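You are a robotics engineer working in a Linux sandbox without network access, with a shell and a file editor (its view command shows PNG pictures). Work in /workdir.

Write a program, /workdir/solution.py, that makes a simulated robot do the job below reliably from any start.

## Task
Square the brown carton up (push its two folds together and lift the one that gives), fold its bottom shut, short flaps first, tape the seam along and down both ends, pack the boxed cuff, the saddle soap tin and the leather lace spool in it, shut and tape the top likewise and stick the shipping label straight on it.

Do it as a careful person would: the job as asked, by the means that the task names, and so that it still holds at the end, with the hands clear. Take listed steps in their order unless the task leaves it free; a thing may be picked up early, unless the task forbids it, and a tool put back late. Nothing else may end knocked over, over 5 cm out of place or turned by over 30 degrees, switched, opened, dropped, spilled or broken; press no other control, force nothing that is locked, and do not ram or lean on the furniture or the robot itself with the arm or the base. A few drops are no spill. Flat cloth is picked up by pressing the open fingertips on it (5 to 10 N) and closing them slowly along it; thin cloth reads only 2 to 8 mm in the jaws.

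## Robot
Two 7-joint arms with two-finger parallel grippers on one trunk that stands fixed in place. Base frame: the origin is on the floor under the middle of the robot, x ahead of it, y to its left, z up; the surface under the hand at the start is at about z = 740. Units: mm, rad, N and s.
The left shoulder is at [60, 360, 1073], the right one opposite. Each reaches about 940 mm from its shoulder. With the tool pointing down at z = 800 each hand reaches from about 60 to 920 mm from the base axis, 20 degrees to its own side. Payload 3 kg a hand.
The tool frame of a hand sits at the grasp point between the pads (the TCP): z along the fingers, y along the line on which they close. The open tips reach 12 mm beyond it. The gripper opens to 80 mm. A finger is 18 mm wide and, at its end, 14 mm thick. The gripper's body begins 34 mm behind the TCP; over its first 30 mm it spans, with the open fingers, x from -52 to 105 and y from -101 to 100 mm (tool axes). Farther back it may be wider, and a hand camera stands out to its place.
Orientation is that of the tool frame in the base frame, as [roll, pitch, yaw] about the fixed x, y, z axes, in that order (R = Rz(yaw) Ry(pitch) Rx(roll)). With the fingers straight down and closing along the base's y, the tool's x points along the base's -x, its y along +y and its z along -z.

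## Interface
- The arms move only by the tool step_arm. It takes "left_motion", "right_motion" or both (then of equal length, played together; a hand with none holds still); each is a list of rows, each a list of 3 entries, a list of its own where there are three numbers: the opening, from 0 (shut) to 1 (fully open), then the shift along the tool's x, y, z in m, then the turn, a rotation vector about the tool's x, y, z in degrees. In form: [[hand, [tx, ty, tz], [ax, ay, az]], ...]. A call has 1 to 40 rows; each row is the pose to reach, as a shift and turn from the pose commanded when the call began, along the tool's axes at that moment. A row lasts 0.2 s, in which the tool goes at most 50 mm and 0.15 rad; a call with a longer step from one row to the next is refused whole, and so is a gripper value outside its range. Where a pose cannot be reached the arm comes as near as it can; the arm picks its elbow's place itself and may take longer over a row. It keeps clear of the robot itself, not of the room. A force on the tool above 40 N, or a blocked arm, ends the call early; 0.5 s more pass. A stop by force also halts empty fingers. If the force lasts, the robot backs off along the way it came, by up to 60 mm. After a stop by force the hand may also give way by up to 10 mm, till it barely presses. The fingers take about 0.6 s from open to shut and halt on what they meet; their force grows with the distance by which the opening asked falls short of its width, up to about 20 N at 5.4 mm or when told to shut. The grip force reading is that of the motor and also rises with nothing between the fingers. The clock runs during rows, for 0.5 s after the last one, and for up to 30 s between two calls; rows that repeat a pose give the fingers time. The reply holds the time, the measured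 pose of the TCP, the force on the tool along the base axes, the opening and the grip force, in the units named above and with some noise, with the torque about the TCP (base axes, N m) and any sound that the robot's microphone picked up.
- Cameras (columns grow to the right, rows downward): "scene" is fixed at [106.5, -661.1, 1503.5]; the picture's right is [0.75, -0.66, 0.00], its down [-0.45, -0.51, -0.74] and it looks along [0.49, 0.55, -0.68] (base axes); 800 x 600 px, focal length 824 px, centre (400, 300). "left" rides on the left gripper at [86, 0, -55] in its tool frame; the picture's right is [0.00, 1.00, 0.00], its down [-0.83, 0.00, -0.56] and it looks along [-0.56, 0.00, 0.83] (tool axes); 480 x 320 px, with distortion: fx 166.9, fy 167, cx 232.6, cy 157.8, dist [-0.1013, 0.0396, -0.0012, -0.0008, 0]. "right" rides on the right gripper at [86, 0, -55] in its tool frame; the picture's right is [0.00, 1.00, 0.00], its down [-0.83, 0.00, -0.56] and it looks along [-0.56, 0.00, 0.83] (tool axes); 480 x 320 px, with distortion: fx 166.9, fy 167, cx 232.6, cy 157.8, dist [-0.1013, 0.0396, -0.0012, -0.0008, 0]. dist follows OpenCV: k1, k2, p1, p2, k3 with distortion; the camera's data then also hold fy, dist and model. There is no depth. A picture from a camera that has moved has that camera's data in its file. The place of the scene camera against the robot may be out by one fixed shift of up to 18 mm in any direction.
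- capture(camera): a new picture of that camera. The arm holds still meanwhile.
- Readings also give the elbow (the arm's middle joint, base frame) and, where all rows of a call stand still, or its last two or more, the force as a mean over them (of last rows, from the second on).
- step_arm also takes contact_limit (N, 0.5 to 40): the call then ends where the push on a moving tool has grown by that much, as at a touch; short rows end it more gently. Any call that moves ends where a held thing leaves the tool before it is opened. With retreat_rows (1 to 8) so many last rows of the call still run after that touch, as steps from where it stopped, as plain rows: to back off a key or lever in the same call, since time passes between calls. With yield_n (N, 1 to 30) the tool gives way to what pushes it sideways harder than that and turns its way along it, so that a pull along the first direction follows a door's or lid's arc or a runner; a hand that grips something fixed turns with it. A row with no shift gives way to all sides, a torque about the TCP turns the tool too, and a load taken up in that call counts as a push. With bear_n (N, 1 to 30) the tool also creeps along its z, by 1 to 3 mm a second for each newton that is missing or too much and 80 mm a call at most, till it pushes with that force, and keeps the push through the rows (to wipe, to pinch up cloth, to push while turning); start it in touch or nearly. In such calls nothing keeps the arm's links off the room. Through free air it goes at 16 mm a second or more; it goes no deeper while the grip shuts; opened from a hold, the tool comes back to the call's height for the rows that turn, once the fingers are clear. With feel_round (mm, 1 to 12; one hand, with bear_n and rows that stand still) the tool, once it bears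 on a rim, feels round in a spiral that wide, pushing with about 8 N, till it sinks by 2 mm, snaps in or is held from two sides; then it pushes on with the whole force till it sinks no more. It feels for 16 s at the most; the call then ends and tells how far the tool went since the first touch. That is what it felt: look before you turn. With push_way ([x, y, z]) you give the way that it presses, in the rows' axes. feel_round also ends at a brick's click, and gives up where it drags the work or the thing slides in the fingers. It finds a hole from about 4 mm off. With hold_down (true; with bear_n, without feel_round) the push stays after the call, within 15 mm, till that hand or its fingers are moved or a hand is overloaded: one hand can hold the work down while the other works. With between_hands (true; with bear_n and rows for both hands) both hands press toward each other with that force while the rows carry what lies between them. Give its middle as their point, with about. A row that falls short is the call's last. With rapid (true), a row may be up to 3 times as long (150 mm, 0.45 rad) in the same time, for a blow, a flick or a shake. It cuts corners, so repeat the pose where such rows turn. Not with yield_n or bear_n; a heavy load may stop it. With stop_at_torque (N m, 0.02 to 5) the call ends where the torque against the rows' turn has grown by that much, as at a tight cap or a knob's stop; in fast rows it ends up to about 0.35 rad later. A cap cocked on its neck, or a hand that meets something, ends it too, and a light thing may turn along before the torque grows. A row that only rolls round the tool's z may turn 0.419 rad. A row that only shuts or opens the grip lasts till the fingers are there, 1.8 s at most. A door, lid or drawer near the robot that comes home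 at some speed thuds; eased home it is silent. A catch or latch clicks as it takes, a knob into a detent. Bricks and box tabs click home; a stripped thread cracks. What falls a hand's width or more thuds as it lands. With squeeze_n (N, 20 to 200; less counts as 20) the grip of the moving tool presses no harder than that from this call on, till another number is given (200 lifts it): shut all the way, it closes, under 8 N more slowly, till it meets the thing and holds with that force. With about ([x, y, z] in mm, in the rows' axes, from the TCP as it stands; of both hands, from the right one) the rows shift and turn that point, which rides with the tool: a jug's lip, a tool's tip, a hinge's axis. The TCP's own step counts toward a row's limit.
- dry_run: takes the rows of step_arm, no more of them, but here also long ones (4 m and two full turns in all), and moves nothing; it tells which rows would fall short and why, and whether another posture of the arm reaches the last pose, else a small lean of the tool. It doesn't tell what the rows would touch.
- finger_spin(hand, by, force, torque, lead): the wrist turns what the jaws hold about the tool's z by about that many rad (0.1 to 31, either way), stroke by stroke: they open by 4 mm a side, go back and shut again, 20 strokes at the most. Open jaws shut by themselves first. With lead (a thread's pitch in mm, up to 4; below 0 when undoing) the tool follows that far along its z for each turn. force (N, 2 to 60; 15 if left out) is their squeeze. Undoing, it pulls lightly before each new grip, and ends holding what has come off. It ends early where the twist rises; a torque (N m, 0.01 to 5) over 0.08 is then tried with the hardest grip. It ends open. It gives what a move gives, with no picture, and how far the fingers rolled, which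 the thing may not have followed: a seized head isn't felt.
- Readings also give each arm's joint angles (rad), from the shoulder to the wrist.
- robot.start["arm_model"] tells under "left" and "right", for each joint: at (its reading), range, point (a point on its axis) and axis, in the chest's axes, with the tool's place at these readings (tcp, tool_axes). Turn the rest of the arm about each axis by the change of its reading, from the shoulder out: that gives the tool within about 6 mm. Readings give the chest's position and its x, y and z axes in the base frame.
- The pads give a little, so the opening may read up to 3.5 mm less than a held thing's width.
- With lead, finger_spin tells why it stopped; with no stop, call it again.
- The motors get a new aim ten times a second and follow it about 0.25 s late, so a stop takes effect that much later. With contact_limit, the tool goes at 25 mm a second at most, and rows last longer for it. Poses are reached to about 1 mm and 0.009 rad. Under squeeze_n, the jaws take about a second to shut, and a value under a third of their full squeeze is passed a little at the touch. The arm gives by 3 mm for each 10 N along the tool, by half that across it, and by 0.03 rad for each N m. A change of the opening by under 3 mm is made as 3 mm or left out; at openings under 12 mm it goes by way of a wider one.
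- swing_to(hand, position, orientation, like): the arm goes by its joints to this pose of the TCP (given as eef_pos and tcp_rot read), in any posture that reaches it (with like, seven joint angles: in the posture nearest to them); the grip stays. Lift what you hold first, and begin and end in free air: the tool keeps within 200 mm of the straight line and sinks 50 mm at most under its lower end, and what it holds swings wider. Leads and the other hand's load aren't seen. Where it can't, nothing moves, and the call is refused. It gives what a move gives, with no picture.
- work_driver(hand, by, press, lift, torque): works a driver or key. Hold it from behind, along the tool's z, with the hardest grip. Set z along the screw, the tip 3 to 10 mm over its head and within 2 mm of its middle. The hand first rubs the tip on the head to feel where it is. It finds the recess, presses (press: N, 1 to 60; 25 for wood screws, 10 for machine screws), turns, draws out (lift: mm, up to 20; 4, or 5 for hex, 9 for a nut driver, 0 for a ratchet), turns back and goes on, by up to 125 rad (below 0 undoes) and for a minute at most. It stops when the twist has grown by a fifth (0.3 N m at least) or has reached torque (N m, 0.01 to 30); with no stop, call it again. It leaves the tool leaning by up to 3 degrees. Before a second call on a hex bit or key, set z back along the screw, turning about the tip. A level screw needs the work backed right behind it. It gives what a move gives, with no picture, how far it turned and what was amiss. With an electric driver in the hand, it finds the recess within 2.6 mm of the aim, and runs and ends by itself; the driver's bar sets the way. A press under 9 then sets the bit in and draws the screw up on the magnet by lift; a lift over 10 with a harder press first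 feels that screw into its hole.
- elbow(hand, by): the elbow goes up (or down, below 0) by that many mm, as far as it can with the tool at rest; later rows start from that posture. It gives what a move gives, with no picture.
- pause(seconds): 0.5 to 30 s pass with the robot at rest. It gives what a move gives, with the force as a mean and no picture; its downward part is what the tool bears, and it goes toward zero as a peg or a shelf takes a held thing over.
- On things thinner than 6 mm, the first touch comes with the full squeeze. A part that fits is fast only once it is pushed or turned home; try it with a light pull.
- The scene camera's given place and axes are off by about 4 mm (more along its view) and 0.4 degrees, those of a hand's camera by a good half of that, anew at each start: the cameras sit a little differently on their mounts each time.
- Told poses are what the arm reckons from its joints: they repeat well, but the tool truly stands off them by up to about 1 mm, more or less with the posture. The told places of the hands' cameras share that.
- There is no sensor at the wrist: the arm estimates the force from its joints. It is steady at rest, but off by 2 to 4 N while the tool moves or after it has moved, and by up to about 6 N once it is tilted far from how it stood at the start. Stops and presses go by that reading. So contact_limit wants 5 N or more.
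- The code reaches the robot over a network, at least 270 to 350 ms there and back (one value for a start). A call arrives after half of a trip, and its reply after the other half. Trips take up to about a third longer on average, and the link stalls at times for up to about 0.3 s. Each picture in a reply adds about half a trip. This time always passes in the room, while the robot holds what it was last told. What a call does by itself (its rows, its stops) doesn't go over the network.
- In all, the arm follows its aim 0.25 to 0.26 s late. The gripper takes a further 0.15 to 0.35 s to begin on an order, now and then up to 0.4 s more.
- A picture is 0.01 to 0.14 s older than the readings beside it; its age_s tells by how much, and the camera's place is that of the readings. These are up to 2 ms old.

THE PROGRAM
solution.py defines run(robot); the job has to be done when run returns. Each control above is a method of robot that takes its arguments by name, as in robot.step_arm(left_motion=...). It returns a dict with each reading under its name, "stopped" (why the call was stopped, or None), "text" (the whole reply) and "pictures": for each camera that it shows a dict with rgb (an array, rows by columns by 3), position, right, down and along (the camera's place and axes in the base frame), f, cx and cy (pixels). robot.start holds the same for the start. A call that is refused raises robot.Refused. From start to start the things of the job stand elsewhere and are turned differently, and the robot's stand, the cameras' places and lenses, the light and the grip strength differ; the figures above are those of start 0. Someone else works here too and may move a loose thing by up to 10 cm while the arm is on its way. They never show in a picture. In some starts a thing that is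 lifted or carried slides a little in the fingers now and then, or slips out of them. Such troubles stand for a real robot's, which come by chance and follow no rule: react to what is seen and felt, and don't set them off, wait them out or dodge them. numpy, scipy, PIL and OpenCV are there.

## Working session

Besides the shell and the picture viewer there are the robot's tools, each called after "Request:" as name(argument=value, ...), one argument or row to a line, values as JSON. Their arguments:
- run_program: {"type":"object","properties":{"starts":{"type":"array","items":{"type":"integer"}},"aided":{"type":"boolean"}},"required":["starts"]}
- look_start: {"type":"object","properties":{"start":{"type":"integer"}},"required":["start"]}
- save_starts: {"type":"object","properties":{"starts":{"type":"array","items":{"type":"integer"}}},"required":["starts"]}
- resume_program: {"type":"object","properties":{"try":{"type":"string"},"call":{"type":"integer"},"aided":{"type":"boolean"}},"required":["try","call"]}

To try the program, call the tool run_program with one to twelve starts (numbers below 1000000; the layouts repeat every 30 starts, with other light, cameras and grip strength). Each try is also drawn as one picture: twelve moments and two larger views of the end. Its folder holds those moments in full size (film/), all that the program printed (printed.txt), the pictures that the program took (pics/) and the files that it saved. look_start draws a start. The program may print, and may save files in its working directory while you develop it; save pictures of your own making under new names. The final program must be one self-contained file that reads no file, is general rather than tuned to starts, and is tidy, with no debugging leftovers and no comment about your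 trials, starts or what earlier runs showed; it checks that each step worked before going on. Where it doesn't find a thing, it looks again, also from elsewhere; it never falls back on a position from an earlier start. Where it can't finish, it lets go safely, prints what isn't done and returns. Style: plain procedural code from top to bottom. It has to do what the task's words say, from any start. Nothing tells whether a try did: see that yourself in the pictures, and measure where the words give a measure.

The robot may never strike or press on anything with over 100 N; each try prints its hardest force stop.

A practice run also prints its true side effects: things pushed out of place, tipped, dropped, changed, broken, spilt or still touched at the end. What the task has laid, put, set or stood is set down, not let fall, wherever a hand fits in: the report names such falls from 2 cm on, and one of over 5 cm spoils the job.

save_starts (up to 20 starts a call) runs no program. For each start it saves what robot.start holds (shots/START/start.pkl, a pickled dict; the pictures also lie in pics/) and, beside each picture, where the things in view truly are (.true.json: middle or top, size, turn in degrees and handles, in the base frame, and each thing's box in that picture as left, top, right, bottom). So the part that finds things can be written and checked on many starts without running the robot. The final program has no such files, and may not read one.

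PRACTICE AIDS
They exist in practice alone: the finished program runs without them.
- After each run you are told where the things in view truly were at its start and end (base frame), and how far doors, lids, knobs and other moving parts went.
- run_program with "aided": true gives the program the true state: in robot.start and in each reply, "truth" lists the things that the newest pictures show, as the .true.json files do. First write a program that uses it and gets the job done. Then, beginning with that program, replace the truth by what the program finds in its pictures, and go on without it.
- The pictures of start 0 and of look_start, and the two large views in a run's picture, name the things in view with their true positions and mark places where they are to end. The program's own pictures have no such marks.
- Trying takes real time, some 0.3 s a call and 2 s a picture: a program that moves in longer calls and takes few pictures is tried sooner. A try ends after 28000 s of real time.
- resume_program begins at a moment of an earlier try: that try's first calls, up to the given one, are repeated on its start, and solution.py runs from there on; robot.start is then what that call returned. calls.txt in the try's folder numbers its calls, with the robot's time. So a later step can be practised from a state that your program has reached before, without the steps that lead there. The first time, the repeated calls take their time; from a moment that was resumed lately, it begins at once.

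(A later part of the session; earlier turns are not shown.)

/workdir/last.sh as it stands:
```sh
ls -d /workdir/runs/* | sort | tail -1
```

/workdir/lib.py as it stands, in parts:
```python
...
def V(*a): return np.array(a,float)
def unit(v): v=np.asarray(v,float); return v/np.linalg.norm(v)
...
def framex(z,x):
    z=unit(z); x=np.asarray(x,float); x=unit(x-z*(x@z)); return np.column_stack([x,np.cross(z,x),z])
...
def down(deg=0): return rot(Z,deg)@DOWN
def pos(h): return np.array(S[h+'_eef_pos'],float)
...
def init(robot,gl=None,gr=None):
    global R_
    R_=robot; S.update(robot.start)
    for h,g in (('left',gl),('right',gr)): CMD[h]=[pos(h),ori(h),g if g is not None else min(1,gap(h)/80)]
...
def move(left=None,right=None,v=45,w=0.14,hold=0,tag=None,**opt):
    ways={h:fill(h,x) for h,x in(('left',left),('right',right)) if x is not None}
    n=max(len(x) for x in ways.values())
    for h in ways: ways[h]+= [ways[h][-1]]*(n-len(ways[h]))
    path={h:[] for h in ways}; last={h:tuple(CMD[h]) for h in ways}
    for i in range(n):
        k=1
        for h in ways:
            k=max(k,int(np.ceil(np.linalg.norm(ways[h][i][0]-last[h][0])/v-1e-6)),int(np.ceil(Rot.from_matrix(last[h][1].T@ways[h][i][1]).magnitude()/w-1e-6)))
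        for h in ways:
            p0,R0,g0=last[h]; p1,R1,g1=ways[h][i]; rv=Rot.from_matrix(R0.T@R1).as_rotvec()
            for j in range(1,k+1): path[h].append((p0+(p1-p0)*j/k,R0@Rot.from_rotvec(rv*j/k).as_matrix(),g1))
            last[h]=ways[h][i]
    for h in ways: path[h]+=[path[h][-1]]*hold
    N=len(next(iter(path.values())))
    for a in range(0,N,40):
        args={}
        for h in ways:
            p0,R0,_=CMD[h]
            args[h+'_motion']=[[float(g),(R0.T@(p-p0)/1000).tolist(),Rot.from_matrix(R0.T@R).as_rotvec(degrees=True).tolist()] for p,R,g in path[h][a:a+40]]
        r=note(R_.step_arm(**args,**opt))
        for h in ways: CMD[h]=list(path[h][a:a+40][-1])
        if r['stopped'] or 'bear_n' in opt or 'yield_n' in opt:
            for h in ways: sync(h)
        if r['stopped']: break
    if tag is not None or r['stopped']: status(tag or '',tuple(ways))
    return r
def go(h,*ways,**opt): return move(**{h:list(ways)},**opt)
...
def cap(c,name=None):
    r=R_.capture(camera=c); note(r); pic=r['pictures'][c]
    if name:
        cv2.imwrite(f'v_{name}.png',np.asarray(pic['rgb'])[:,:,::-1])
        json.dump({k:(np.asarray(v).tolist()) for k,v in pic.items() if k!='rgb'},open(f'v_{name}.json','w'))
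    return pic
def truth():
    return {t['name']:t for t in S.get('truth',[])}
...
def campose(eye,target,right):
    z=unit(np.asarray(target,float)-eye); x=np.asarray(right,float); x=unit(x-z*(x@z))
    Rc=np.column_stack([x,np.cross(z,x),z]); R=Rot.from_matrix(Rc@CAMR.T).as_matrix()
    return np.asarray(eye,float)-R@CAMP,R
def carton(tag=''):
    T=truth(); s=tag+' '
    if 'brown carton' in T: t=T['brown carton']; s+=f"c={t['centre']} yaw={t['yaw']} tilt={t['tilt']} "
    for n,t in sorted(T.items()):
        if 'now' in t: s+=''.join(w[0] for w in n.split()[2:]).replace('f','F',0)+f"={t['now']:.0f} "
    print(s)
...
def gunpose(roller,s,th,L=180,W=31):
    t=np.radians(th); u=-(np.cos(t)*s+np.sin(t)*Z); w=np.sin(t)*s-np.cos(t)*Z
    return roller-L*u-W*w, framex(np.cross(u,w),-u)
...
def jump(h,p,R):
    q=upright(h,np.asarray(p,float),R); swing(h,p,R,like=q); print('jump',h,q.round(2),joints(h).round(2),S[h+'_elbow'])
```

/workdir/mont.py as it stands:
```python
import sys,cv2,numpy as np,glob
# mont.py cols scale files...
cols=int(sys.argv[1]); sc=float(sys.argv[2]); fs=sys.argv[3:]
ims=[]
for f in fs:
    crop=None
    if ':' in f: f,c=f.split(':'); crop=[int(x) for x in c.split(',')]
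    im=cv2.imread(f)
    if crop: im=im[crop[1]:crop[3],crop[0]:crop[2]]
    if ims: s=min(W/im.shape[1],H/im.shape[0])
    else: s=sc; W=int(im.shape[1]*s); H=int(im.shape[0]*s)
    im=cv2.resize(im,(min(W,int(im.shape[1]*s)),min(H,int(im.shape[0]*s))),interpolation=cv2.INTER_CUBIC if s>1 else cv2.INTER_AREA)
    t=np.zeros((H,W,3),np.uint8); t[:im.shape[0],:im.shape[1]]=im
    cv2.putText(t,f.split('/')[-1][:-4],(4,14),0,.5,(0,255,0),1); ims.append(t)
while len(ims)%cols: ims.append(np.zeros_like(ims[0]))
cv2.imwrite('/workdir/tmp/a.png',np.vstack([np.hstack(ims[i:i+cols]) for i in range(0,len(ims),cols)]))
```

View /workdir/tmp/a.png

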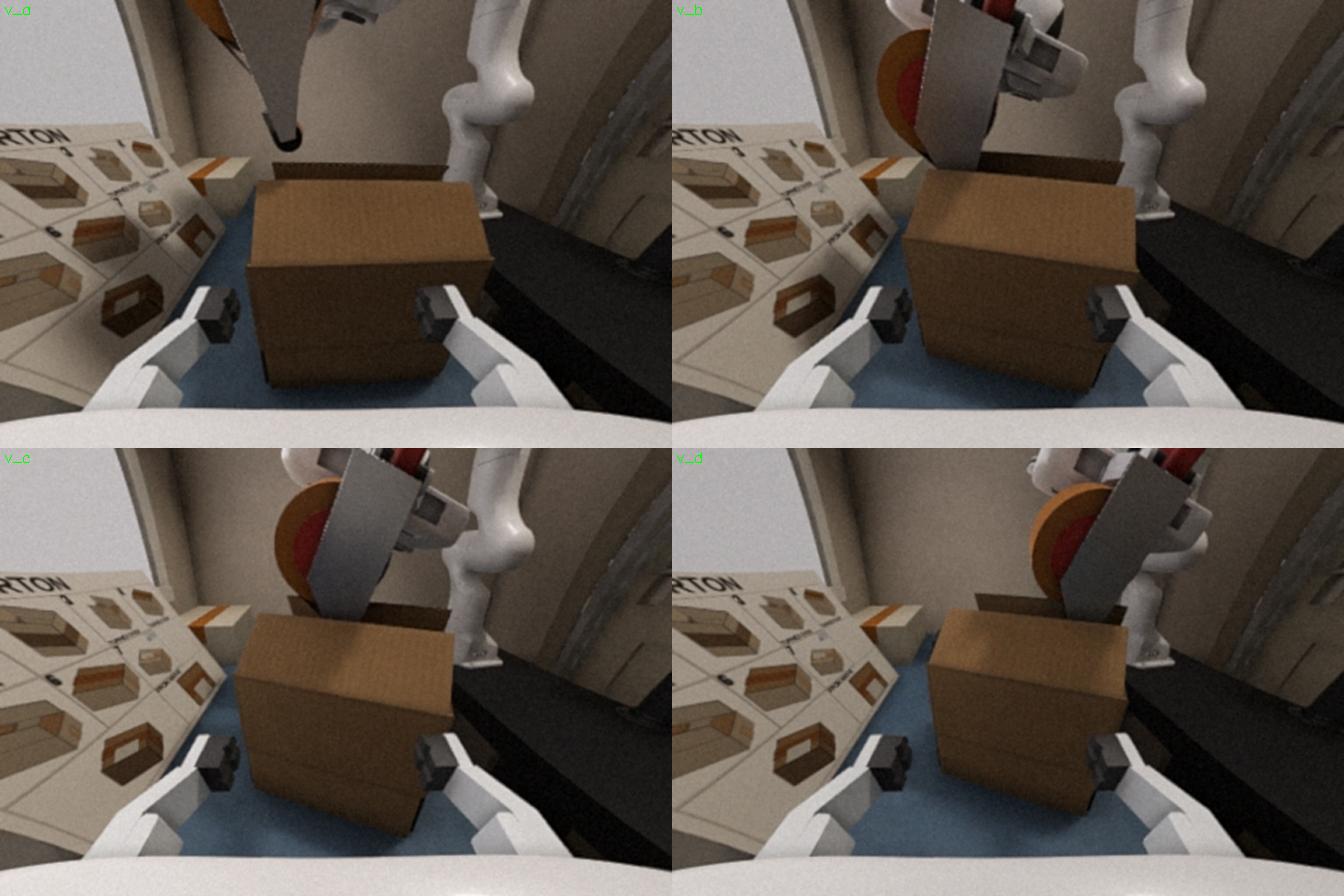

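```bash
cd /workdir && cat > solution.py <<'EOF'
import sys; sys.path.insert(0,'/workdir')
from lib import *
def run(robot):
    init(robot,1,0)
    c=V(498.5,101,919); s=-X
    jump('left',V(420,100,1030),down()); cap('left')
    go('left',(V(420,100,975),None,.8)); go('left',(V(420,100,955),None,.7),(V(420,100,940),None,.5),(V(420,100,933),None,.4),v=6,hold=3,tag='l'); carton()
    go('left',V(420,100,928),v=3,hold=3,tag='l'); carton()
    go('left',V(420,100,925),v=3,hold=3,tag='l'); carton()
    th=85
    go('right',gunpose(c+V(60,-150,100),s,th),gunpose(c+V(90,0,40),s,th),hold=3,tag='up')
    cap('left','a')
    go('right',gunpose(c+V(90,0,0),s,th),contact_limit=10,tag='touch'); cap('left','b'); carton()
    p=pos('right'); print(gunpose(c+V(90,0,12),s,th)[0]-p)
    go('right',p-Z*3,hold=3,tag='more'); carton()
    go('right',p-Z*3+s*60,v=6,hold=3,tag='drag'); cap('left','c'); carton()
    go('right',p+Z*30+s*60,v=6,hold=3,tag='lift'); cap('left','d'); carton(); print(list(truth()))
EOF
```

```text
(no output)
```

Request:
resume_program(
  try="020_start26",
  call=112,
  aided=true,
)

```text
start 26: the program ran to its end; ended at 268 s after 15 calls; force stops 0; side effects: order carton back bottom is still touched; order carton front bottom is still touched; order gun is still touched; picture: runs/021_start26/film.png
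truly, at the start (base frame, mm): brown carton middle [500.0, 95.0, 742.0], turned -90.0 degrees; boxed cuff middle [588.0, 428.0, 758.0], turned -116.0 degrees; brown carton inside top [455.0, 95.0, 818.0], turned -90.0 degrees; saddle soap tin middle [660.0, 239.0, 753.0], turned -30.0 degrees; leather lace spool middle [465.0, 386.0, 758.0], turned 152.0 degrees; shipping label middle [610.0, -365.0, 815.0], turned -90.0 degrees; brown carton back wall middle [500.0, -55.0, 751.0], turned to 178.0 degrees (shut 90.0, open 0.0); brown carton back bottom flap middle [411.0, -55.0, 751.0], turned to 0.0 degrees (shut 90.0, open 0.0); brown carton back top flap middle [589.0, -55.0, 751.0], turned to 0.0 degrees (shut 90.0, open 0.0); red tape gun middle [440.0, -381.0, 769.0], turned 90.0 degrees; brown carton front bottom flap middle [411.0, 95.0, 742.0], turned to 0.0 degrees (shut 90.0, open 0.0); brown carton front top flap middle [589.0, 95.0, 742.0], turned to 0.0 degrees (shut 90.0, open 0.0); brown carton left wall middle [500.0, 125.0, 748.0], turned to 2.0 degrees (shut 90.0, open 0.0); label feeder middle [636.0, -365.0, 777.0], turned -90.0 degrees; brown carton left bottom flap middle [415.0, 125.0, 748.0], turned to 0.0 degrees (shut 90.0, open 0.0); brown carton left top flap middle [585.0, 125.0, 748.0], turned to 0.0 degrees (shut 90.0, open 0.0)
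truly, at the end (base frame, mm): brown carton middle [495.0, 26.0, 866.0], turned 0.0 degrees; boxed cuff middle [588.0, 428.0, 758.0], turned -116.0 degrees; brown carton inside top [495.0, 103.0, 911.0], turned 0.0 degrees; leather lace spool middle [465.0, 385.0, 758.0], turned 153.0 degrees; shipping label middle [610.0, -365.0, 815.0], turned -90.0 degrees; brown carton left bottom flap middle [429.0, 102.0, 912.0], turned to 92.4 degrees (shut 90.0, open 0.0); red tape gun middle [567.0, 101.0, 1105.0], turned -2.0 degrees; brown carton left wall middle [391.0, 103.0, 866.0], turned to 87.4 degrees (shut 90.0, open 0.0); brown carton front bottom flap middle [495.0, 64.0, 917.0], turned to 90.3 degrees (shut 90.0, open 0.0); brown carton back bottom flap middle [502.0, 141.0, 917.0], turned to 90.4 degrees (shut 90.0, open 0.0); brown carton back wall middle [502.0, 180.0, 866.0], turned to 92.6 degrees (shut 90.0, open 0.0); brown carton left top flap middle [391.0, 103.0, 782.0], turned to -0.0 degrees (shut 90.0, open 0.0); brown carton front top flap middle [495.0, 26.0, 778.0], turned to 0.5 degrees (shut 90.0, open 0.0); brown carton right wall middle [605.0, 103.0, 866.0], turned to 87.4 degrees (shut 90.0, open 0.0)
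truly, parts that move: brown carton back wall turns from 90 (shut) to 0 (open) degrees: 178 at the start, 92.6 to 178 on the way, 92.6 at the end; brown carton back bottom flap turns from 90 (shut) to 0 (open) degrees: 0 at the start, 0 to 90.4 on the way, 90.4 at the end; brown carton back top flap turns from 90 (shut) to 0 (open) degrees: 0 at the start, 0 to 1.7 on the way, 1.7 at the end; brown carton front bottom flap turns from 90 (shut) to 0 (open) degrees: 0 at the start, 0 to 90.4 on the way, 90.3 at the end; brown carton front top flap turns from 90 (shut) to 0 (open) degrees: 0 at the start, -0.5 to 0.8 on the way, 0.5 at the end; brown carton left wall turns from 90 (shut) to 0 (open) degrees: 2 at the start, 2 to 87.4 on the way, 87.4 at the end; brown carton left bottom flap turns from 90 (shut) to 0 (open) degrees: 0 at the start, 0 to 92.5 on the way, 92.4 at the end; brown carton left top flap turns from 90 (shut) to 0 (open) degrees: 0 at the start, 0 to 0 on the way, -0 at the end
jump left [ 0.6  -0.26  0.02  2.47  0.01  0.93  0.62] [ 0.6  -0.26  0.02  2.47  0.01  0.93  0.62] [56.8, 360.0, 1400.0]
[246] l L p=[420.6, 99.9, 937.1] e=[0.6, -0.1, 4.1] a=0.2 F=[0.7, 0.7, 8.7] g=31.5 
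 c=[494.0, 26.0, 866.0] yaw=0.0 tilt=90 bbf=84 bw=93 fbf=84 ftf=1 lbf=92 ltf=-0 lw=87 rbf=94 rw=87 
[247] l L p=[420.6, 99.8, 932.0] e=[0.6, -0.2, 4.0] a=0.2 F=[-0.1, -1.1, 8.8] g=31.3 
 c=[494.0, 26.0, 866.0] yaw=0.0 tilt=90 bbf=89 bw=93 fbf=89 ftf=1 lbf=92 ltf=-0 lw=87 rbf=94 rw=87 
[249] l L p=[420.6, 99.6, 930.4] e=[0.6, -0.4, 5.4] a=0.2 F=[-1.2, 1.6, 10.3] g=31.3 
 c=[494.0, 26.0, 866.0] yaw=0.0 tilt=90 bbf=90 bw=93 fbf=90 ftf=1 lbf=92 ltf=-0 lw=87 rbf=94 rw=87 
[256] up R p=[602.7, 101.8, 1141.0] e=[-1.0, 0.8, -0.0] a=0.4 F=[-1.6, 3.2, -1.0] g=21.9 
[259] touch R p=[603.1, 101.5, 1114.9] e=[0.0, 0.0, 0.0] a=0.0 F=[0.1, 4.9, 1.9] g=21.9  STOP:stopped in row 1 (right hand): the force on the tool changed by as much as was asked; the  |heard: rip
 c=[494.0, 26.0, 866.0] yaw=0.0 tilt=90 bbf=90 bw=93 fbf=90 ftf=0 lbf=92 ltf=-0 lw=87 rbf=94 rw=87 
[ 0.59400195 -0.5        -1.88312632]
[261] more R p=[603.1, 101.5, 1114.4] e=[0.0, 0.0, 2.5] a=0.0 F=[0.1, 4.2, 7.3] g=21.9 
 c=[494.0, 26.0, 866.0] yaw=0.0 tilt=90 bbf=90 bw=93 fbf=90 ftf=0 lbf=92 ltf=-0 lw=87 rbf=94 rw=87 
[264] drag R p=[546.7, 101.4, 1114.3] e=[3.6, -0.1, 2.4] a=0.4 F=[0.1, 3.7, 7.6] g=21.9  |heard: rip, rip
 c=[494.0, 26.0, 866.0] yaw=0.0 tilt=90 bbf=90 bw=93 fbf=90 ftf=0 lbf=92 ltf=-0 lw=87 rbf=94 rw=87 
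[267] lift R p=[546.3, 101.4, 1144.0] e=[3.2, -0.1, -0.9] a=0.1 F=[-2.3, 3.7, -3.6] g=21.9 
 c=[495.0, 26.0, 866.0] yaw=0.0 tilt=90 bbf=90 bw=93 fbf=90 ftf=0 lbf=92 ltf=-0 lw=87 rbf=94 rw=87 
['brown carton', 'boxed cuff', 'brown carton inside', 'saddle soap tin', 'leather lace spool', 'shipping label', 'brown carton left bottom flap', 'red tape gun', 'brown carton left wall', 'brown carton front bottom flap', 'brown carton back bottom flap', 'brown carton back wall', 'brown carton right bottom flap', 'brown carton left top flap', 'brown carton front top flap', 'brown carton right wall']
```

```bash
cd /workdir && d=$(./last.sh) && python mont.py 2 1.4 $d/v_a.png $d/v_b.png $d/v_c.png $d/v_d.png
```

```text
(no output)
```

View /workdir/tmp/a.png

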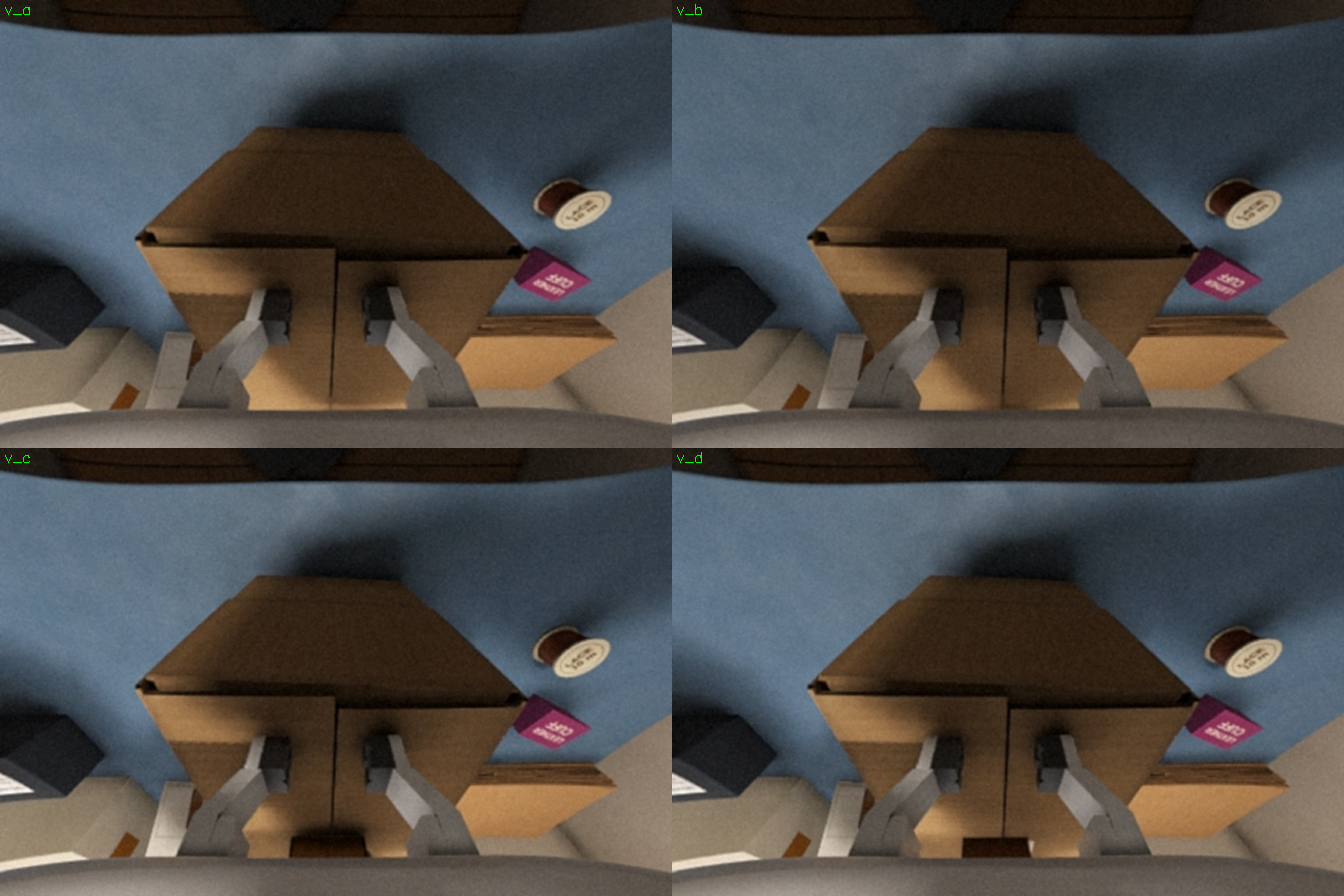

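```bash
cd /workdir && tail -4 runs/021_start26/calls.txt && cat > solution.py <<'EOF'
import sys; sys.path.insert(0,'/workdir')
from lib import *
def run(robot):
    init(robot,.4,0)
    c=V(498.5,103,919); s=-X
    cap('left')
    go('left',pos('left')+Z*40,v=8,hold=3,tag='l'); carton()
    go('left',V(420,260,1020),campose(c+V(30,220,90),c+V(40,0,0),-X),tag='l'); cap('left','a'); carton()
    ro=c+V(32,-2,42)
    for th in (85,100,115,130):
        go('right',gunpose(ro,s,th),w=.06,hold=3,tag=f'th{th}'); cap('left',f't{th}'); carton()
    go('right',gunpose(ro+V(-30,0,0),s,130),v=6,hold=3,tag='pull'); cap('left','e'); carton()
EOF
```

```text
124 263.9 s step_arm
125 264.3 s capture
126 267.2 s step_arm
127 267.7 s capture
```

Request:
resume_program(
  try="021_start26",
  call=127,
  aided=true,
)

```text
start 26: the program ran to its end; ended at 291 s after 14 calls; force stops 0; side effects: order gun is still touched; picture: runs/022_start26/film.png
truly, at the start (base frame, mm): brown carton middle [500.0, 95.0, 742.0], turned -90.0 degrees; boxed cuff middle [588.0, 428.0, 758.0], turned -116.0 degrees; brown carton inside top [455.0, 95.0, 818.0], turned -90.0 degrees; saddle soap tin middle [660.0, 239.0, 753.0], turned -30.0 degrees; leather lace spool middle [465.0, 386.0, 758.0], turned 152.0 degrees; shipping label middle [610.0, -365.0, 815.0], turned -90.0 degrees; brown carton back wall middle [500.0, -55.0, 751.0], turned to 178.0 degrees (shut 90.0, open 0.0); brown carton back bottom flap middle [411.0, -55.0, 751.0], turned to 0.0 degrees (shut 90.0, open 0.0); brown carton back top flap middle [589.0, -55.0, 751.0], turned to 0.0 degrees (shut 90.0, open 0.0); red tape gun middle [440.0, -381.0, 769.0], turned 90.0 degrees; brown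 carton front bottom flap middle [411.0, 95.0, 742.0], turned to 0.0 degrees (shut 90.0, open 0.0); brown carton front top flap middle [589.0, 95.0, 742.0], turned to 0.0 degrees (shut 90.0, open 0.0); brown carton left wall middle [500.0, 125.0, 748.0], turned to 2.0 degrees (shut 90.0, open 0.0); label feeder middle [636.0, -365.0, 777.0], turned -90.0 degrees; brown carton left bottom flap middle [415.0, 125.0, 748.0], turned to 0.0 degrees (shut 90.0, open 0.0); brown carton left top flap middle [585.0, 125.0, 748.0], turned to 0.0 degrees (shut 90.0, open 0.0)
truly, at the end (base frame, mm): brown carton middle [495.0, 26.0, 866.0], turned 0.0 degrees; boxed cuff middle [588.0, 428.0, 758.0], turned -116.0 degrees; brown carton inside top [495.0, 103.0, 911.0], turned 0.0 degrees; saddle soap tin middle [660.0, 239.0, 753.0], turned -30.0 degrees; leather lace spool middle [465.0, 385.0, 758.0], turned 153.0 degrees; shipping label middle [610.0, -365.0, 815.0], turned -90.0 degrees; red tape gun middle [627.0, 100.0, 1037.0], turned 180.0 degrees; brown carton back wall middle [502.0, 180.0, 866.0], turned to 92.6 degrees (shut 90.0, open 0.0); brown carton back bottom flap middle [502.0, 141.0, 917.0], turned to 90.4 degrees (shut 90.0, open 0.0); brown carton back top flap middle [502.0, 179.0, 778.0], turned to 1.2 degrees (shut 90.0, open 0.0); brown carton right wall middle [605.0, 103.0, 866.0], turned to 87.4 degrees (shut 90.0, open 0.0); brown carton left bottom flap middle [429.0, 102.0, 912.0], turned to 92.4 degrees (shut 90.0, open 0.0); brown carton front bottom flap middle [495.0, 64.0, 917.0], turned to 90.3 degrees (shut 90.0, open 0.0); brown carton left wall middle [391.0, 103.0, 866.0], turned to 87.4 degrees (shut 90.0, open 0.0); brown carton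 right top flap middle [605.0, 102.0, 782.0], turned to 0.0 degrees (shut 90.0, open 0.0); brown carton left top flap middle [391.0, 103.0, 782.0], turned to -0.0 degrees (shut 90.0, open 0.0)
truly, parts that move: brown carton back wall turns from 90 (shut) to 0 (open) degrees: 178 at the start, 92.6 to 178 on the way, 92.6 at the end; brown carton back bottom flap turns from 90 (shut) to 0 (open) degrees: 0 at the start, 0 to 90.4 on the way, 90.4 at the end; brown carton back top flap turns from 90 (shut) to 0 (open) degrees: 0 at the start, 0 to 1.7 on the way, 1.2 at the end; brown carton front bottom flap turns from 90 (shut) to 0 (open) degrees: 0 at the start, 0 to 90.4 on the way, 90.3 at the end; brown carton front top flap turns from 90 (shut) to 0 (open) degrees: 0 at the start, -0.5 to 0.8 on the way, 0.5 at the end; brown carton left wall turns from 90 (shut) to 0 (open) degrees: 2 at the start, 2 to 87.4 on the way, 87.4 at the end; brown carton left bottom flap turns from 90 (shut) to 0 (open) degrees: 0 at the start, 0 to 92.5 on the way, 92.4 at the end; brown carton left top flap turns from 90 (shut) to 0 (open) degrees: 0 at the start, 0 to 0 on the way, -0 at the end
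[271] l L p=[420.9, 100.0, 970.1] e=[0.0, 0.4, -0.3] a=0.0 F=[0.6, 0.6, -1.5] g=31.8 
 c=[495.0, 26.0, 866.0] yaw=0.0 tilt=90 bbf=90 bw=93 fbf=90 ftf=0 lbf=92 ltf=-0 lw=87 rbf=94 rw=87 
[276] l L p=[533.1, 252.5, 936.3] e=[0.7, 0.8, 0.3] a=0.3 F=[2.7, 0.4, -4.8] g=31.8 
 c=[495.0, 26.0, 866.0] yaw=0.0 tilt=90 bbf=90 btf=1 bw=93 fbf=90 lbf=92 lw=87 rbf=94 rtf=0 rw=87 
[278] th85 R p=[545.3, 101.1, 1143.2] e=[-0.4, 0.1, 0.2] a=0.2 F=[-0.5, 4.1, -3.1] g=21.9 
 c=[495.0, 26.0, 866.0] yaw=0.0 tilt=90 bbf=90 btf=1 bw=93 fbf=90 lbf=92 lw=87 rbf=94 rtf=0 rw=87 
[281] th100 R p=[592.1, 100.8, 1132.8] e=[-0.2, -0.2, -0.1] a=0.3 F=[-1.3, 4.6, -2.2] g=21.9 
 c=[495.0, 26.0, 866.0] yaw=0.0 tilt=90 bbf=90 btf=1 bw=93 fbf=90 lbf=92 lw=87 rbf=94 rtf=0 rw=87 
[284] th115 R p=[634.2, 100.5, 1110.4] e=[-0.5, -0.5, -0.6] a=0.3 F=[-1.6, 4.7, -2.6] g=21.9 
 c=[495.0, 26.0, 866.0] yaw=0.0 tilt=90 bbf=90 btf=1 bw=93 fbf=90 lbf=92 lw=87 rbf=94 rtf=0 rw=87 
[287] th130 R p=[669.8, 100.2, 1078.6] e=[-0.1, -0.8, -0.4] a=0.5 F=[-0.6, 4.8, -3.2] g=21.9 
 c=[495.0, 26.0, 866.0] yaw=0.0 tilt=90 bbf=90 btf=1 bw=93 fbf=90 lbf=92 lw=87 rbf=94 rtf=0 rw=87 
[290] pull R p=[639.7, 100.5, 1078.9] e=[-0.2, -0.5, -0.1] a=0.1 F=[0.0, 4.1, -4.2] g=21.9 
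 c=[495.0, 26.0, 866.0] yaw=0.0 tilt=90 bbf=90 btf=1 bw=93 fbf=90 lbf=92 lw=87 rbf=94 rtf=0 rw=87
```

```bash
cd /workdir && d=$(./last.sh) && python mont.py 3 1.1 $d/v_a.png $d/v_t85.png $d/v_t100.png $d/v_t115.png $d/v_t130.png $d/v_e.png
```

```text
(no output)
```

View /workdir/tmp/a.png

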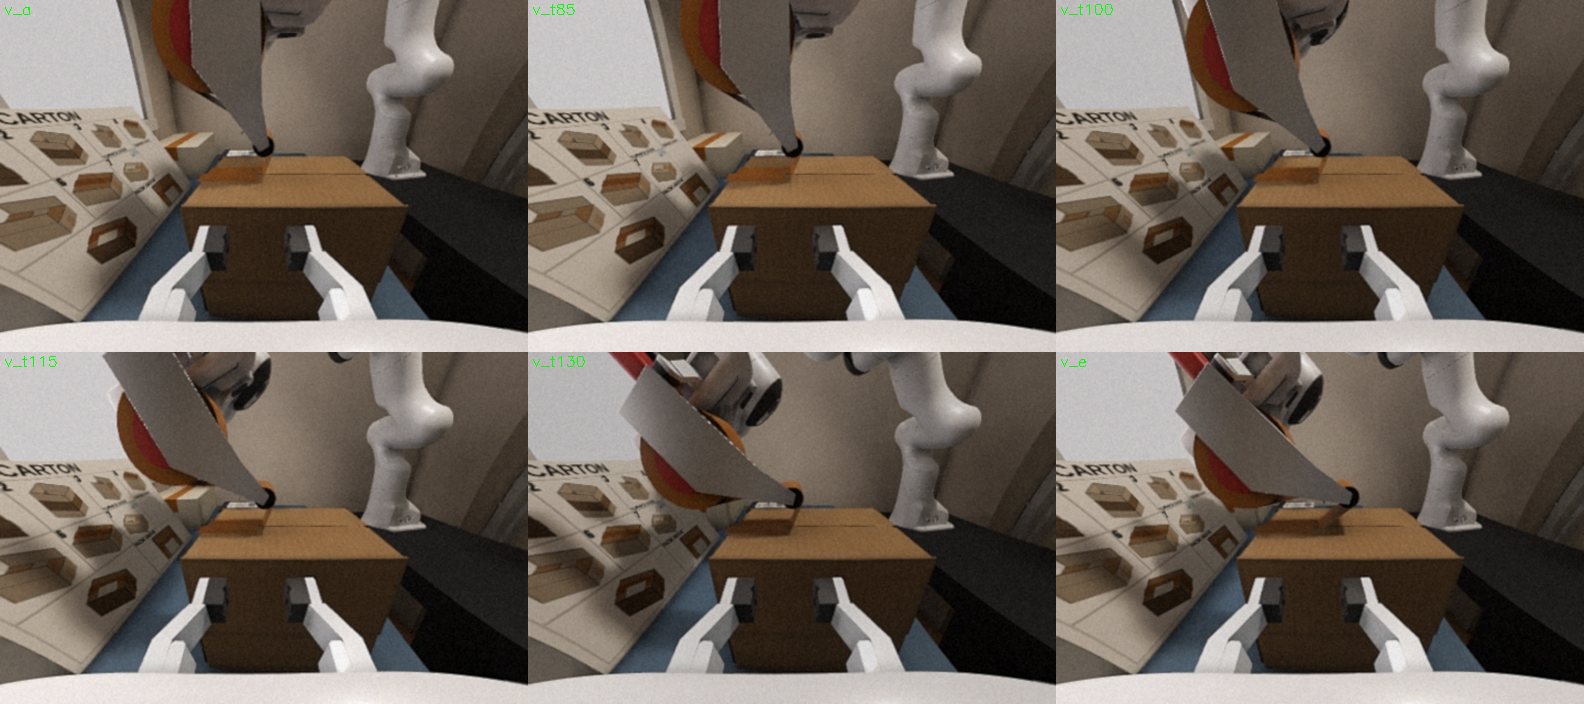

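```bash
cd /workdir && cat > solution.py <<'EOF'
import sys; sys.path.insert(0,'/workdir')
from lib import *
def run(robot):
    init(robot,.4,0)
    c=V(498.5,103,919); s=-X
    cap('left')
    go('left',pos('left')+Z*40,V(420,330,1020),tag='l')
    go('right',*[gunpose(c+V(x,0,8),s,th) for x,th in((28,85),(10,70),(-10,55),(-50,45))],v=8,w=.05,hold=2,tag='roll'); cap('scene'); carton()
    go('left',(V(580,300,1020),down(150)),(V(580,103,960),down(180)),tag='l')
    go('left',V(580,103,926),v=6,hold=2,tag='l'); cap('left','a')
    go('right',gunpose(c+V(-105,0,8),s,40),v=8,hold=2,tag='edge'); carton()
    e=c+V(-108,0,0)
    go('right',*[gunpose(e+(s*np.sin(a)+Z*np.cos(a))*7,s,35) for a in np.radians([30,60,90])],v=4,hold=2,tag='round'); carton(); cap('left','b')
    go('right',gunpose(e+s*5-Z*55,s,35),v=6,hold=2,tag='down'); carton(); cap('scene','c')
    for th in (45,55,65,75):
        go('right',gunpose(e+s*5-Z*55,s,th),w=.05,hold=2,tag=f'th{th}'); carton()
    cap('scene','d')
    go('right',gunpose(e+s*40-Z*70,s,75),v=6,hold=2,tag='away'); carton()
    go('right',gunpose(e+s*60+Z*50-Y*100,s,75),v=20,hold=2,tag='away'); carton()
    go('left',V(580,103,1000),V(500,300,1020),campose(V(300,230,990),V(420,103,890),-X-Y)); cap('left','e');cap('scene','f')
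EOF
```

```text
(no output)
```

Request:
resume_program(
  try="021_start26",
  call=125,
  aided=true,
)

```text
start 26: the program ran to its end; ended at 299 s after 22 calls; force stops 1, the hardest at 48 N; side effects: order gun is still touched; picture: runs/023_start26/film.png
truly, at the start (base frame, mm): brown carton middle [500.0, 95.0, 742.0], turned -90.0 degrees; boxed cuff middle [588.0, 428.0, 758.0], turned -116.0 degrees; brown carton inside top [455.0, 95.0, 818.0], turned -90.0 degrees; saddle soap tin middle [660.0, 239.0, 753.0], turned -30.0 degrees; leather lace spool middle [465.0, 386.0, 758.0], turned 152.0 degrees; shipping label middle [610.0, -365.0, 815.0], turned -90.0 degrees; brown carton back wall middle [500.0, -55.0, 751.0], turned to 178.0 degrees (shut 90.0, open 0.0); brown carton back bottom flap middle [411.0, -55.0, 751.0], turned to 0.0 degrees (shut 90.0, open 0.0); brown carton back top flap middle [589.0, -55.0, 751.0], turned to 0.0 degrees (shut 90.0, open 0.0); red tape gun middle [440.0, -381.0, 769.0], turned 90.0 degrees; brown carton front bottom flap middle [411.0, 95.0, 742.0], turned to 0.0 degrees (shut 90.0, open 0.0); brown carton front top flap middle [589.0, 95.0, 742.0], turned to 0.0 degrees (shut 90.0, open 0.0); brown carton left wall middle [500.0, 125.0, 748.0], turned to 2.0 degrees (shut 90.0, open 0.0); label feeder middle [636.0, -365.0, 777.0], turned -90.0 degrees; brown carton left bottom flap middle [415.0, 125.0, 748.0], turned to 0.0 degrees (shut 90.0, open 0.0); brown carton left top flap middle [585.0, 125.0, 748.0], turned to 0.0 degrees (shut 90.0, open 0.0)
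truly, at the end (base frame, mm): brown carton middle [495.0, 24.0, 866.0], turned 0.0 degrees; boxed cuff middle [588.0, 428.0, 758.0], turned -116.0 degrees; brown carton inside top [495.0, 101.0, 911.0], turned 0.0 degrees; saddle soap tin middle [660.0, 239.0, 753.0], turned -30.0 degrees; shipping label middle [610.0, -365.0, 815.0], turned -90.0 degrees; red tape gun middle [694.0, 4.0, 1130.0], turned 178.0 degrees; brown carton left wall middle [392.0, 102.0, 866.0], turned to 87.4 degrees (shut 90.0, open 0.0); brown carton left bottom flap middle [430.0, 100.0, 912.0], turned to 92.4 degrees (shut 90.0, open 0.0); brown carton back wall middle [502.0, 178.0, 866.0], turned to 92.6 degrees (shut 90.0, open 0.0); brown carton left top flap middle [392.0, 102.0, 782.0], turned to -0.0 degrees (shut 90.0, open 0.0); brown carton back bottom flap middle [502.0, 140.0, 917.0], turned to 90.4 degrees (shut 90.0, open 0.0); brown carton front bottom flap middle [495.0, 62.0, 917.0], turned to 90.3 degrees (shut 90.0, open 0.0); brown carton back top flap middle [502.0, 178.0, 778.0], turned to -0.0 degrees (shut 90.0, open 0.0); carton leaflet middle [869.0, -15.0, 873.0], turned -90.0 degrees
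truly, parts that move: brown carton back wall turns from 90 (shut) to 0 (open) degrees: 178 at the start, 92.6 to 178 on the way, 92.6 at the end; brown carton back bottom flap turns from 90 (shut) to 0 (open) degrees: 0 at the start, 0 to 90.4 on the way, 90.4 at the end; brown carton back top flap turns from 90 (shut) to 0 (open) degrees: 0 at the start, 0 to 1.7 on the way, -0 at the end; brown carton front bottom flap turns from 90 (shut) to 0 (open) degrees: 0 at the start, 0 to 90.4 on the way, 90.3 at the end; brown carton front top flap turns from 90 (shut) to 0 (open) degrees: 0 at the start, -0.5 to 1.7 on the way, 1.7 at the end; brown carton left wall turns from 90 (shut) to 0 (open) degrees: 2 at the start, 2 to 87.4 on the way, 87.4 at the end; brown carton left bottom flap turns from 90 (shut) to 0 (open) degrees: 0 at the start, 0 to 92.5 on the way, 92.4 at the end; brown carton left top flap turns from 90 (shut) to 0 (open) degrees: 0 at the start, 0 to 0 on the way, -0 at the end
[266] l L p=[420.6, 99.8, 940.3] e=[0.6, -230.2, -79.7] a=0.1 F=[-0.8, -0.5, -0.5] g=31.8 
[267] roll R p=[546.8, 101.5, 1114.4] e=[203.7, -1.5, 38.2] a=39.8 F=[-0.8, 4.2, 7.2] g=21.9 
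 c=[494.0, 26.0, 866.0] yaw=0.0 tilt=90 bbf=90 bw=93 fbf=90 ftf=0 lbf=92 ltf=-0 lw=87 rw=87 
[269] l L p=[420.7, 99.8, 940.2] e=[-159.3, -3.2, -19.8] a=179.9 F=[-0.7, -0.6, -0.6] g=31.8 
[271] l L p=[421.3, 97.7, 930.4] e=[0.0, 0.0, 0.0] a=0.0 F=[-1.4, 1.5, 2.6] g=31.8  STOP:stopped in row 6 (left hand): the force on the tool passed its limit at 48 N (the readings
[273] edge R p=[546.7, 101.1, 1114.4] e=[271.2, -1.9, 48.0] a=44.9 F=[-1.0, 3.7, 1.8] g=21.9 
 c=[494.0, 24.0, 866.0] yaw=0.0 tilt=90 bbf=90 bw=93 fbf=90 ftf=2 lbf=92 ltf=-0 lw=87 rw=87 
[274] round R p=[546.7, 101.1, 1114.4] e=[292.9, -1.9, 66.8] a=49.9 F=[-0.9, 3.7, 1.8] g=21.9 
 c=[494.0, 24.0, 866.0] yaw=0.0 tilt=90 bbf=90 bw=93 fbf=90 ftf=2 lbf=92 ltf=-0 lw=87 rw=87 
[276] down R p=[546.7, 101.1, 1114.4] e=[290.9, -1.9, 121.8] a=49.9 F=[-0.9, 3.8, 1.8] g=21.9 
 c=[494.0, 24.0, 866.0] yaw=0.0 tilt=90 bbf=90 bw=93 fbf=90 ftf=2 lbf=92 ltf=-0 lw=87 rw=87 
[278] th45 R p=[577.6, 100.9, 1109.0] e=[297.5, -2.1, 95.8] a=49.8 F=[-1.1, 3.9, -0.4] g=21.9  |heard: rip
 c=[494.0, 24.0, 866.0] yaw=0.0 tilt=90 bbf=90 bw=93 fbf=90 lbf=92 ltf=-0 lw=87 rw=87 
[280] th55 R p=[607.9, 101.3, 1098.0] e=[300.3, -1.7, 68.8] a=49.7 F=[-0.8, 4.7, -2.0] g=21.9 
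 c=[494.0, 24.0, 866.0] yaw=0.0 tilt=90 bbf=90 bw=93 fbf=90 lbf=92 ltf=-0 lw=87 rw=87 
[282] th65 R p=[635.3, 101.0, 1082.7] e=[297.8, -2.0, 42.5] a=49.6 F=[-1.7, 4.6, -2.8] g=21.9 
 c=[494.0, 24.0, 866.0] yaw=0.0 tilt=90 bbf=90 bw=93 fbf=90 lbf=92 ltf=-0 lw=87 rw=87 
[284] th75 R p=[660.0, 101.0, 1062.3] e=[291.1, -2.0, 16.4] a=49.6 F=[-0.4, 4.5, -0.6] g=21.9 
 c=[494.0, 24.0, 866.0] yaw=0.0 tilt=90 bbf=90 bw=93 fbf=90 lbf=92 ltf=-0 lw=87 rw=87 
[288] away R p=[626.0, 100.9, 1079.5] e=[292.1, -2.1, 48.6] a=49.7 F=[-0.7, 3.9, -2.8] g=21.9 
 c=[494.0, 24.0, 866.0] yaw=0.0 tilt=90 bbf=90 bw=93 fbf=90 lbf=92 ltf=-0 lw=87 rw=87 
[291] away R p=[704.3, 1.2, 1172.9] e=[390.4, -1.8, 22.0] a=49.8 F=[-0.6, 3.1, -2.4] g=21.9  |heard: snap
 c=[494.0, 24.0, 866.0] yaw=0.0 tilt=90 bbf=90 bw=93 fbf=90 lbf=92 ltf=-0 lw=87 rw=87 
[298]  L p=[346.7, 189.5, 910.2] e=[0.0, 0.0, 0.0] a=0.0 F=[2.4, 1.9, -3.5] g=31.8  STOP:stopped in row 28 (left hand): the arm was blocked; the commanded pose is now the measured
```

```bash
cd /workdir && d=$(./last.sh) && cat $d/printed.txt | cut -c1-200 | head -12; python mont.py 3 1.1 $d/v_a.png $d/v_b.png $d/v_c.png:250,150,550,400 $d/v_d.png:250,150,550,400 $d/v_e.png $d/v_f.png:250,150,550,400
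```

```text
[266] l L p=[420.6, 99.8, 940.3] e=[0.6, -230.2, -79.7] a=0.1 F=[-0.8, -0.5, -0.5] g=31.8 
[267] roll R p=[546.8, 101.5, 1114.4] e=[203.7, -1.5, 38.2] a=39.8 F=[-0.8, 4.2, 7.2] g=21.9 
 c=[494.0, 26.0, 866.0] yaw=0.0 tilt=90 bbf=90 bw=93 fbf=90 ftf=0 lbf=92 ltf=-0 lw=87 rw=87 
[269] l L p=[420.7, 99.8, 940.2] e=[-159.3, -3.2, -19.8] a=179.9 F=[-0.7, -0.6, -0.6] g=31.8 
[271] l L p=[421.3, 97.7, 930.4] e=[0.0, 0.0, 0.0] a=0.0 F=[-1.4, 1.5, 2.6] g=31.8  STOP:stopped in row 6 (left hand): the force on the tool passed its limit at 48 N (the readings
[273] edge R p=[546.7, 101.1, 1114.4] e=[271.2, -1.9, 48.0] a=44.9 F=[-1.0, 3.7, 1.8] g=21.9 
 c=[494.0, 24.0, 866.0] yaw=0.0 tilt=90 bbf=90 bw=93 fbf=90 ftf=2 lbf=92 ltf=-0 lw=87 rw=87 
[274] round R p=[546.7, 101.1, 1114.4] e=[292.9, -1.9, 66.8] a=49.9 F=[-0.9, 3.7, 1.8] g=21.9 
 c=[494.0, 24.0, 866.0] yaw=0.0 tilt=90 bbf=90 bw=93 fbf=90 ftf=2 lbf=92 ltf=-0 lw=87 rw=87 
[276] down R p=[546.7, 101.1, 1114.4] e=[290.9, -1.9, 121.8] a=49.9 F=[-0.9, 3.8, 1.8] g=21.9 
 c=[494.0, 24.0, 866.0] yaw=0.0 tilt=90 bbf=90 bw=93 fbf=90 ftf=2 lbf=92 ltf=-0 lw=87 rw=87 
[278] th45 R p=[577.6, 100.9, 1109.0] e=[297.5, -2.1, 95.8] a=49.8 F=[-1.1, 3.9, -0.4] g=21.9  |heard: rip
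```

View /workdir/tmp/a.png

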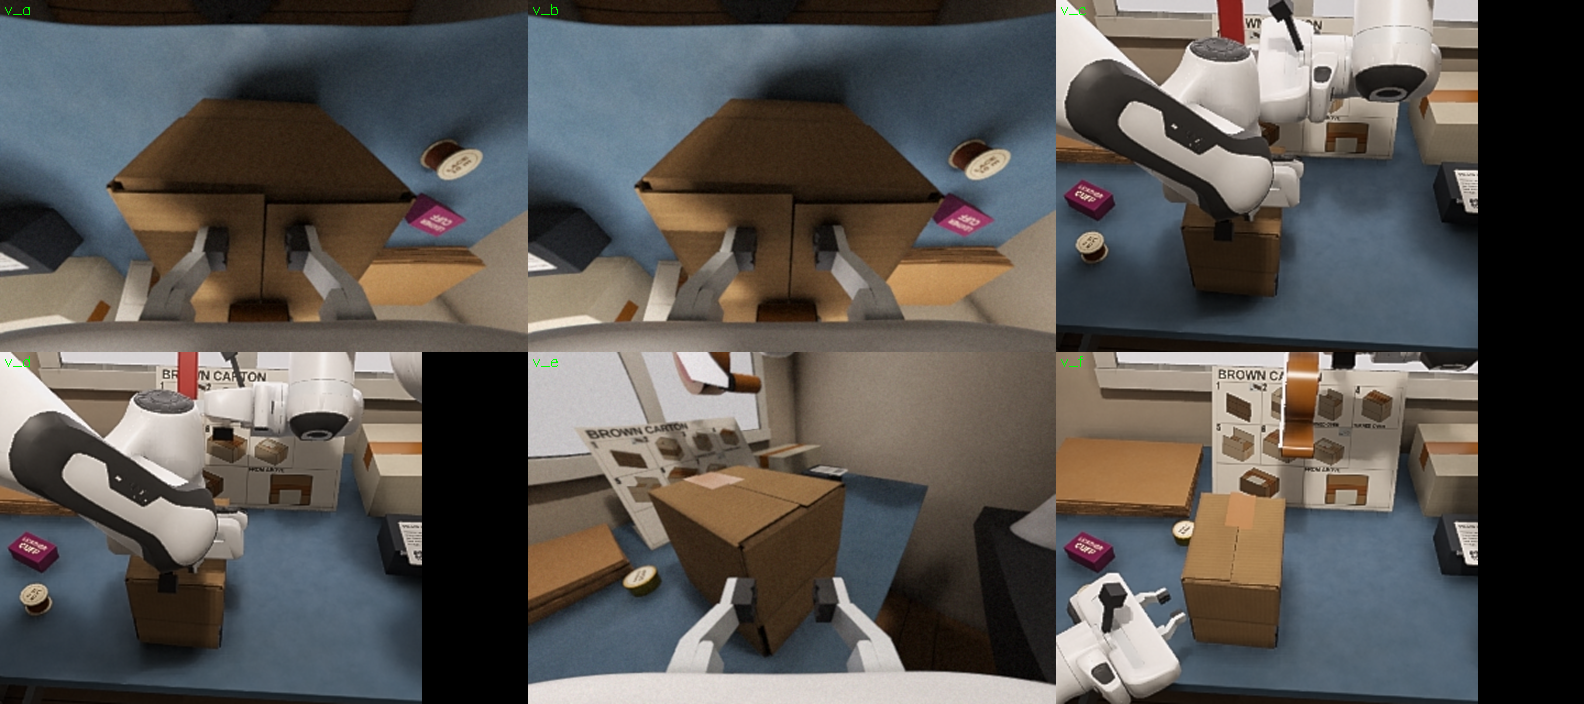

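```bash
cd /workdir && python - <<'EOF'
s=open('lib.py').read()
s=s.replace("""        if r['stopped'] or 'bear_n' in opt""","""        if not r['stopped'] and any(np.linalg.norm(pos(h)-CMD[h][0])>25 for h in ways) and 'bear_n' not in opt:
            print('SHORT:',[l for l in r['text'].split('\\n') if not l.startswith(('left_','right_','chest','t:'))],{k:v for k,v in r.items() if k not in('text','truth','pictures') and not k.startswith(('left','right','chest'))}); raise SystemExit
        if r['stopped'] or 'bear_n' in opt""")
open('lib.py','w').write(s)
s=open('solution.py').read()
s=s.replace("go('left',pos('left')+Z*40,V(420,330,1020),tag='l')","go('left',pos('left')+V(-10,0,8),pos('left')+V(-40,30,20),V(400,330,1020),tag='l')")
s=s.replace("""    go('left',(V(580,300,1020),down(150)),(V(580,103,960),down(180)),tag='l')
    go('left',V(580,103,926),v=6,hold=2,tag='l'); cap('left','a')""","""    RL=framex(unit(V(0,-1,-1.2)),Y)
    go('left',(V(540,300,1020),RL),(V(540,165,960),RL,.8),tag='l')
    go('left',V(540,165,926),v=6,hold=2,tag='l'); cap('left','a')""")
s=s.replace("go('left',V(580,103,1000),V(500,300,1020),campose(V(300,230,990),V(420,103,890),-X-Y))","go('left',V(540,165,1000),V(500,300,1020),campose(V(330,230,1030),V(420,103,890),-X-Y))")
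open('solution.py','w').write(s)
EOF
```

```text
(no output)
```

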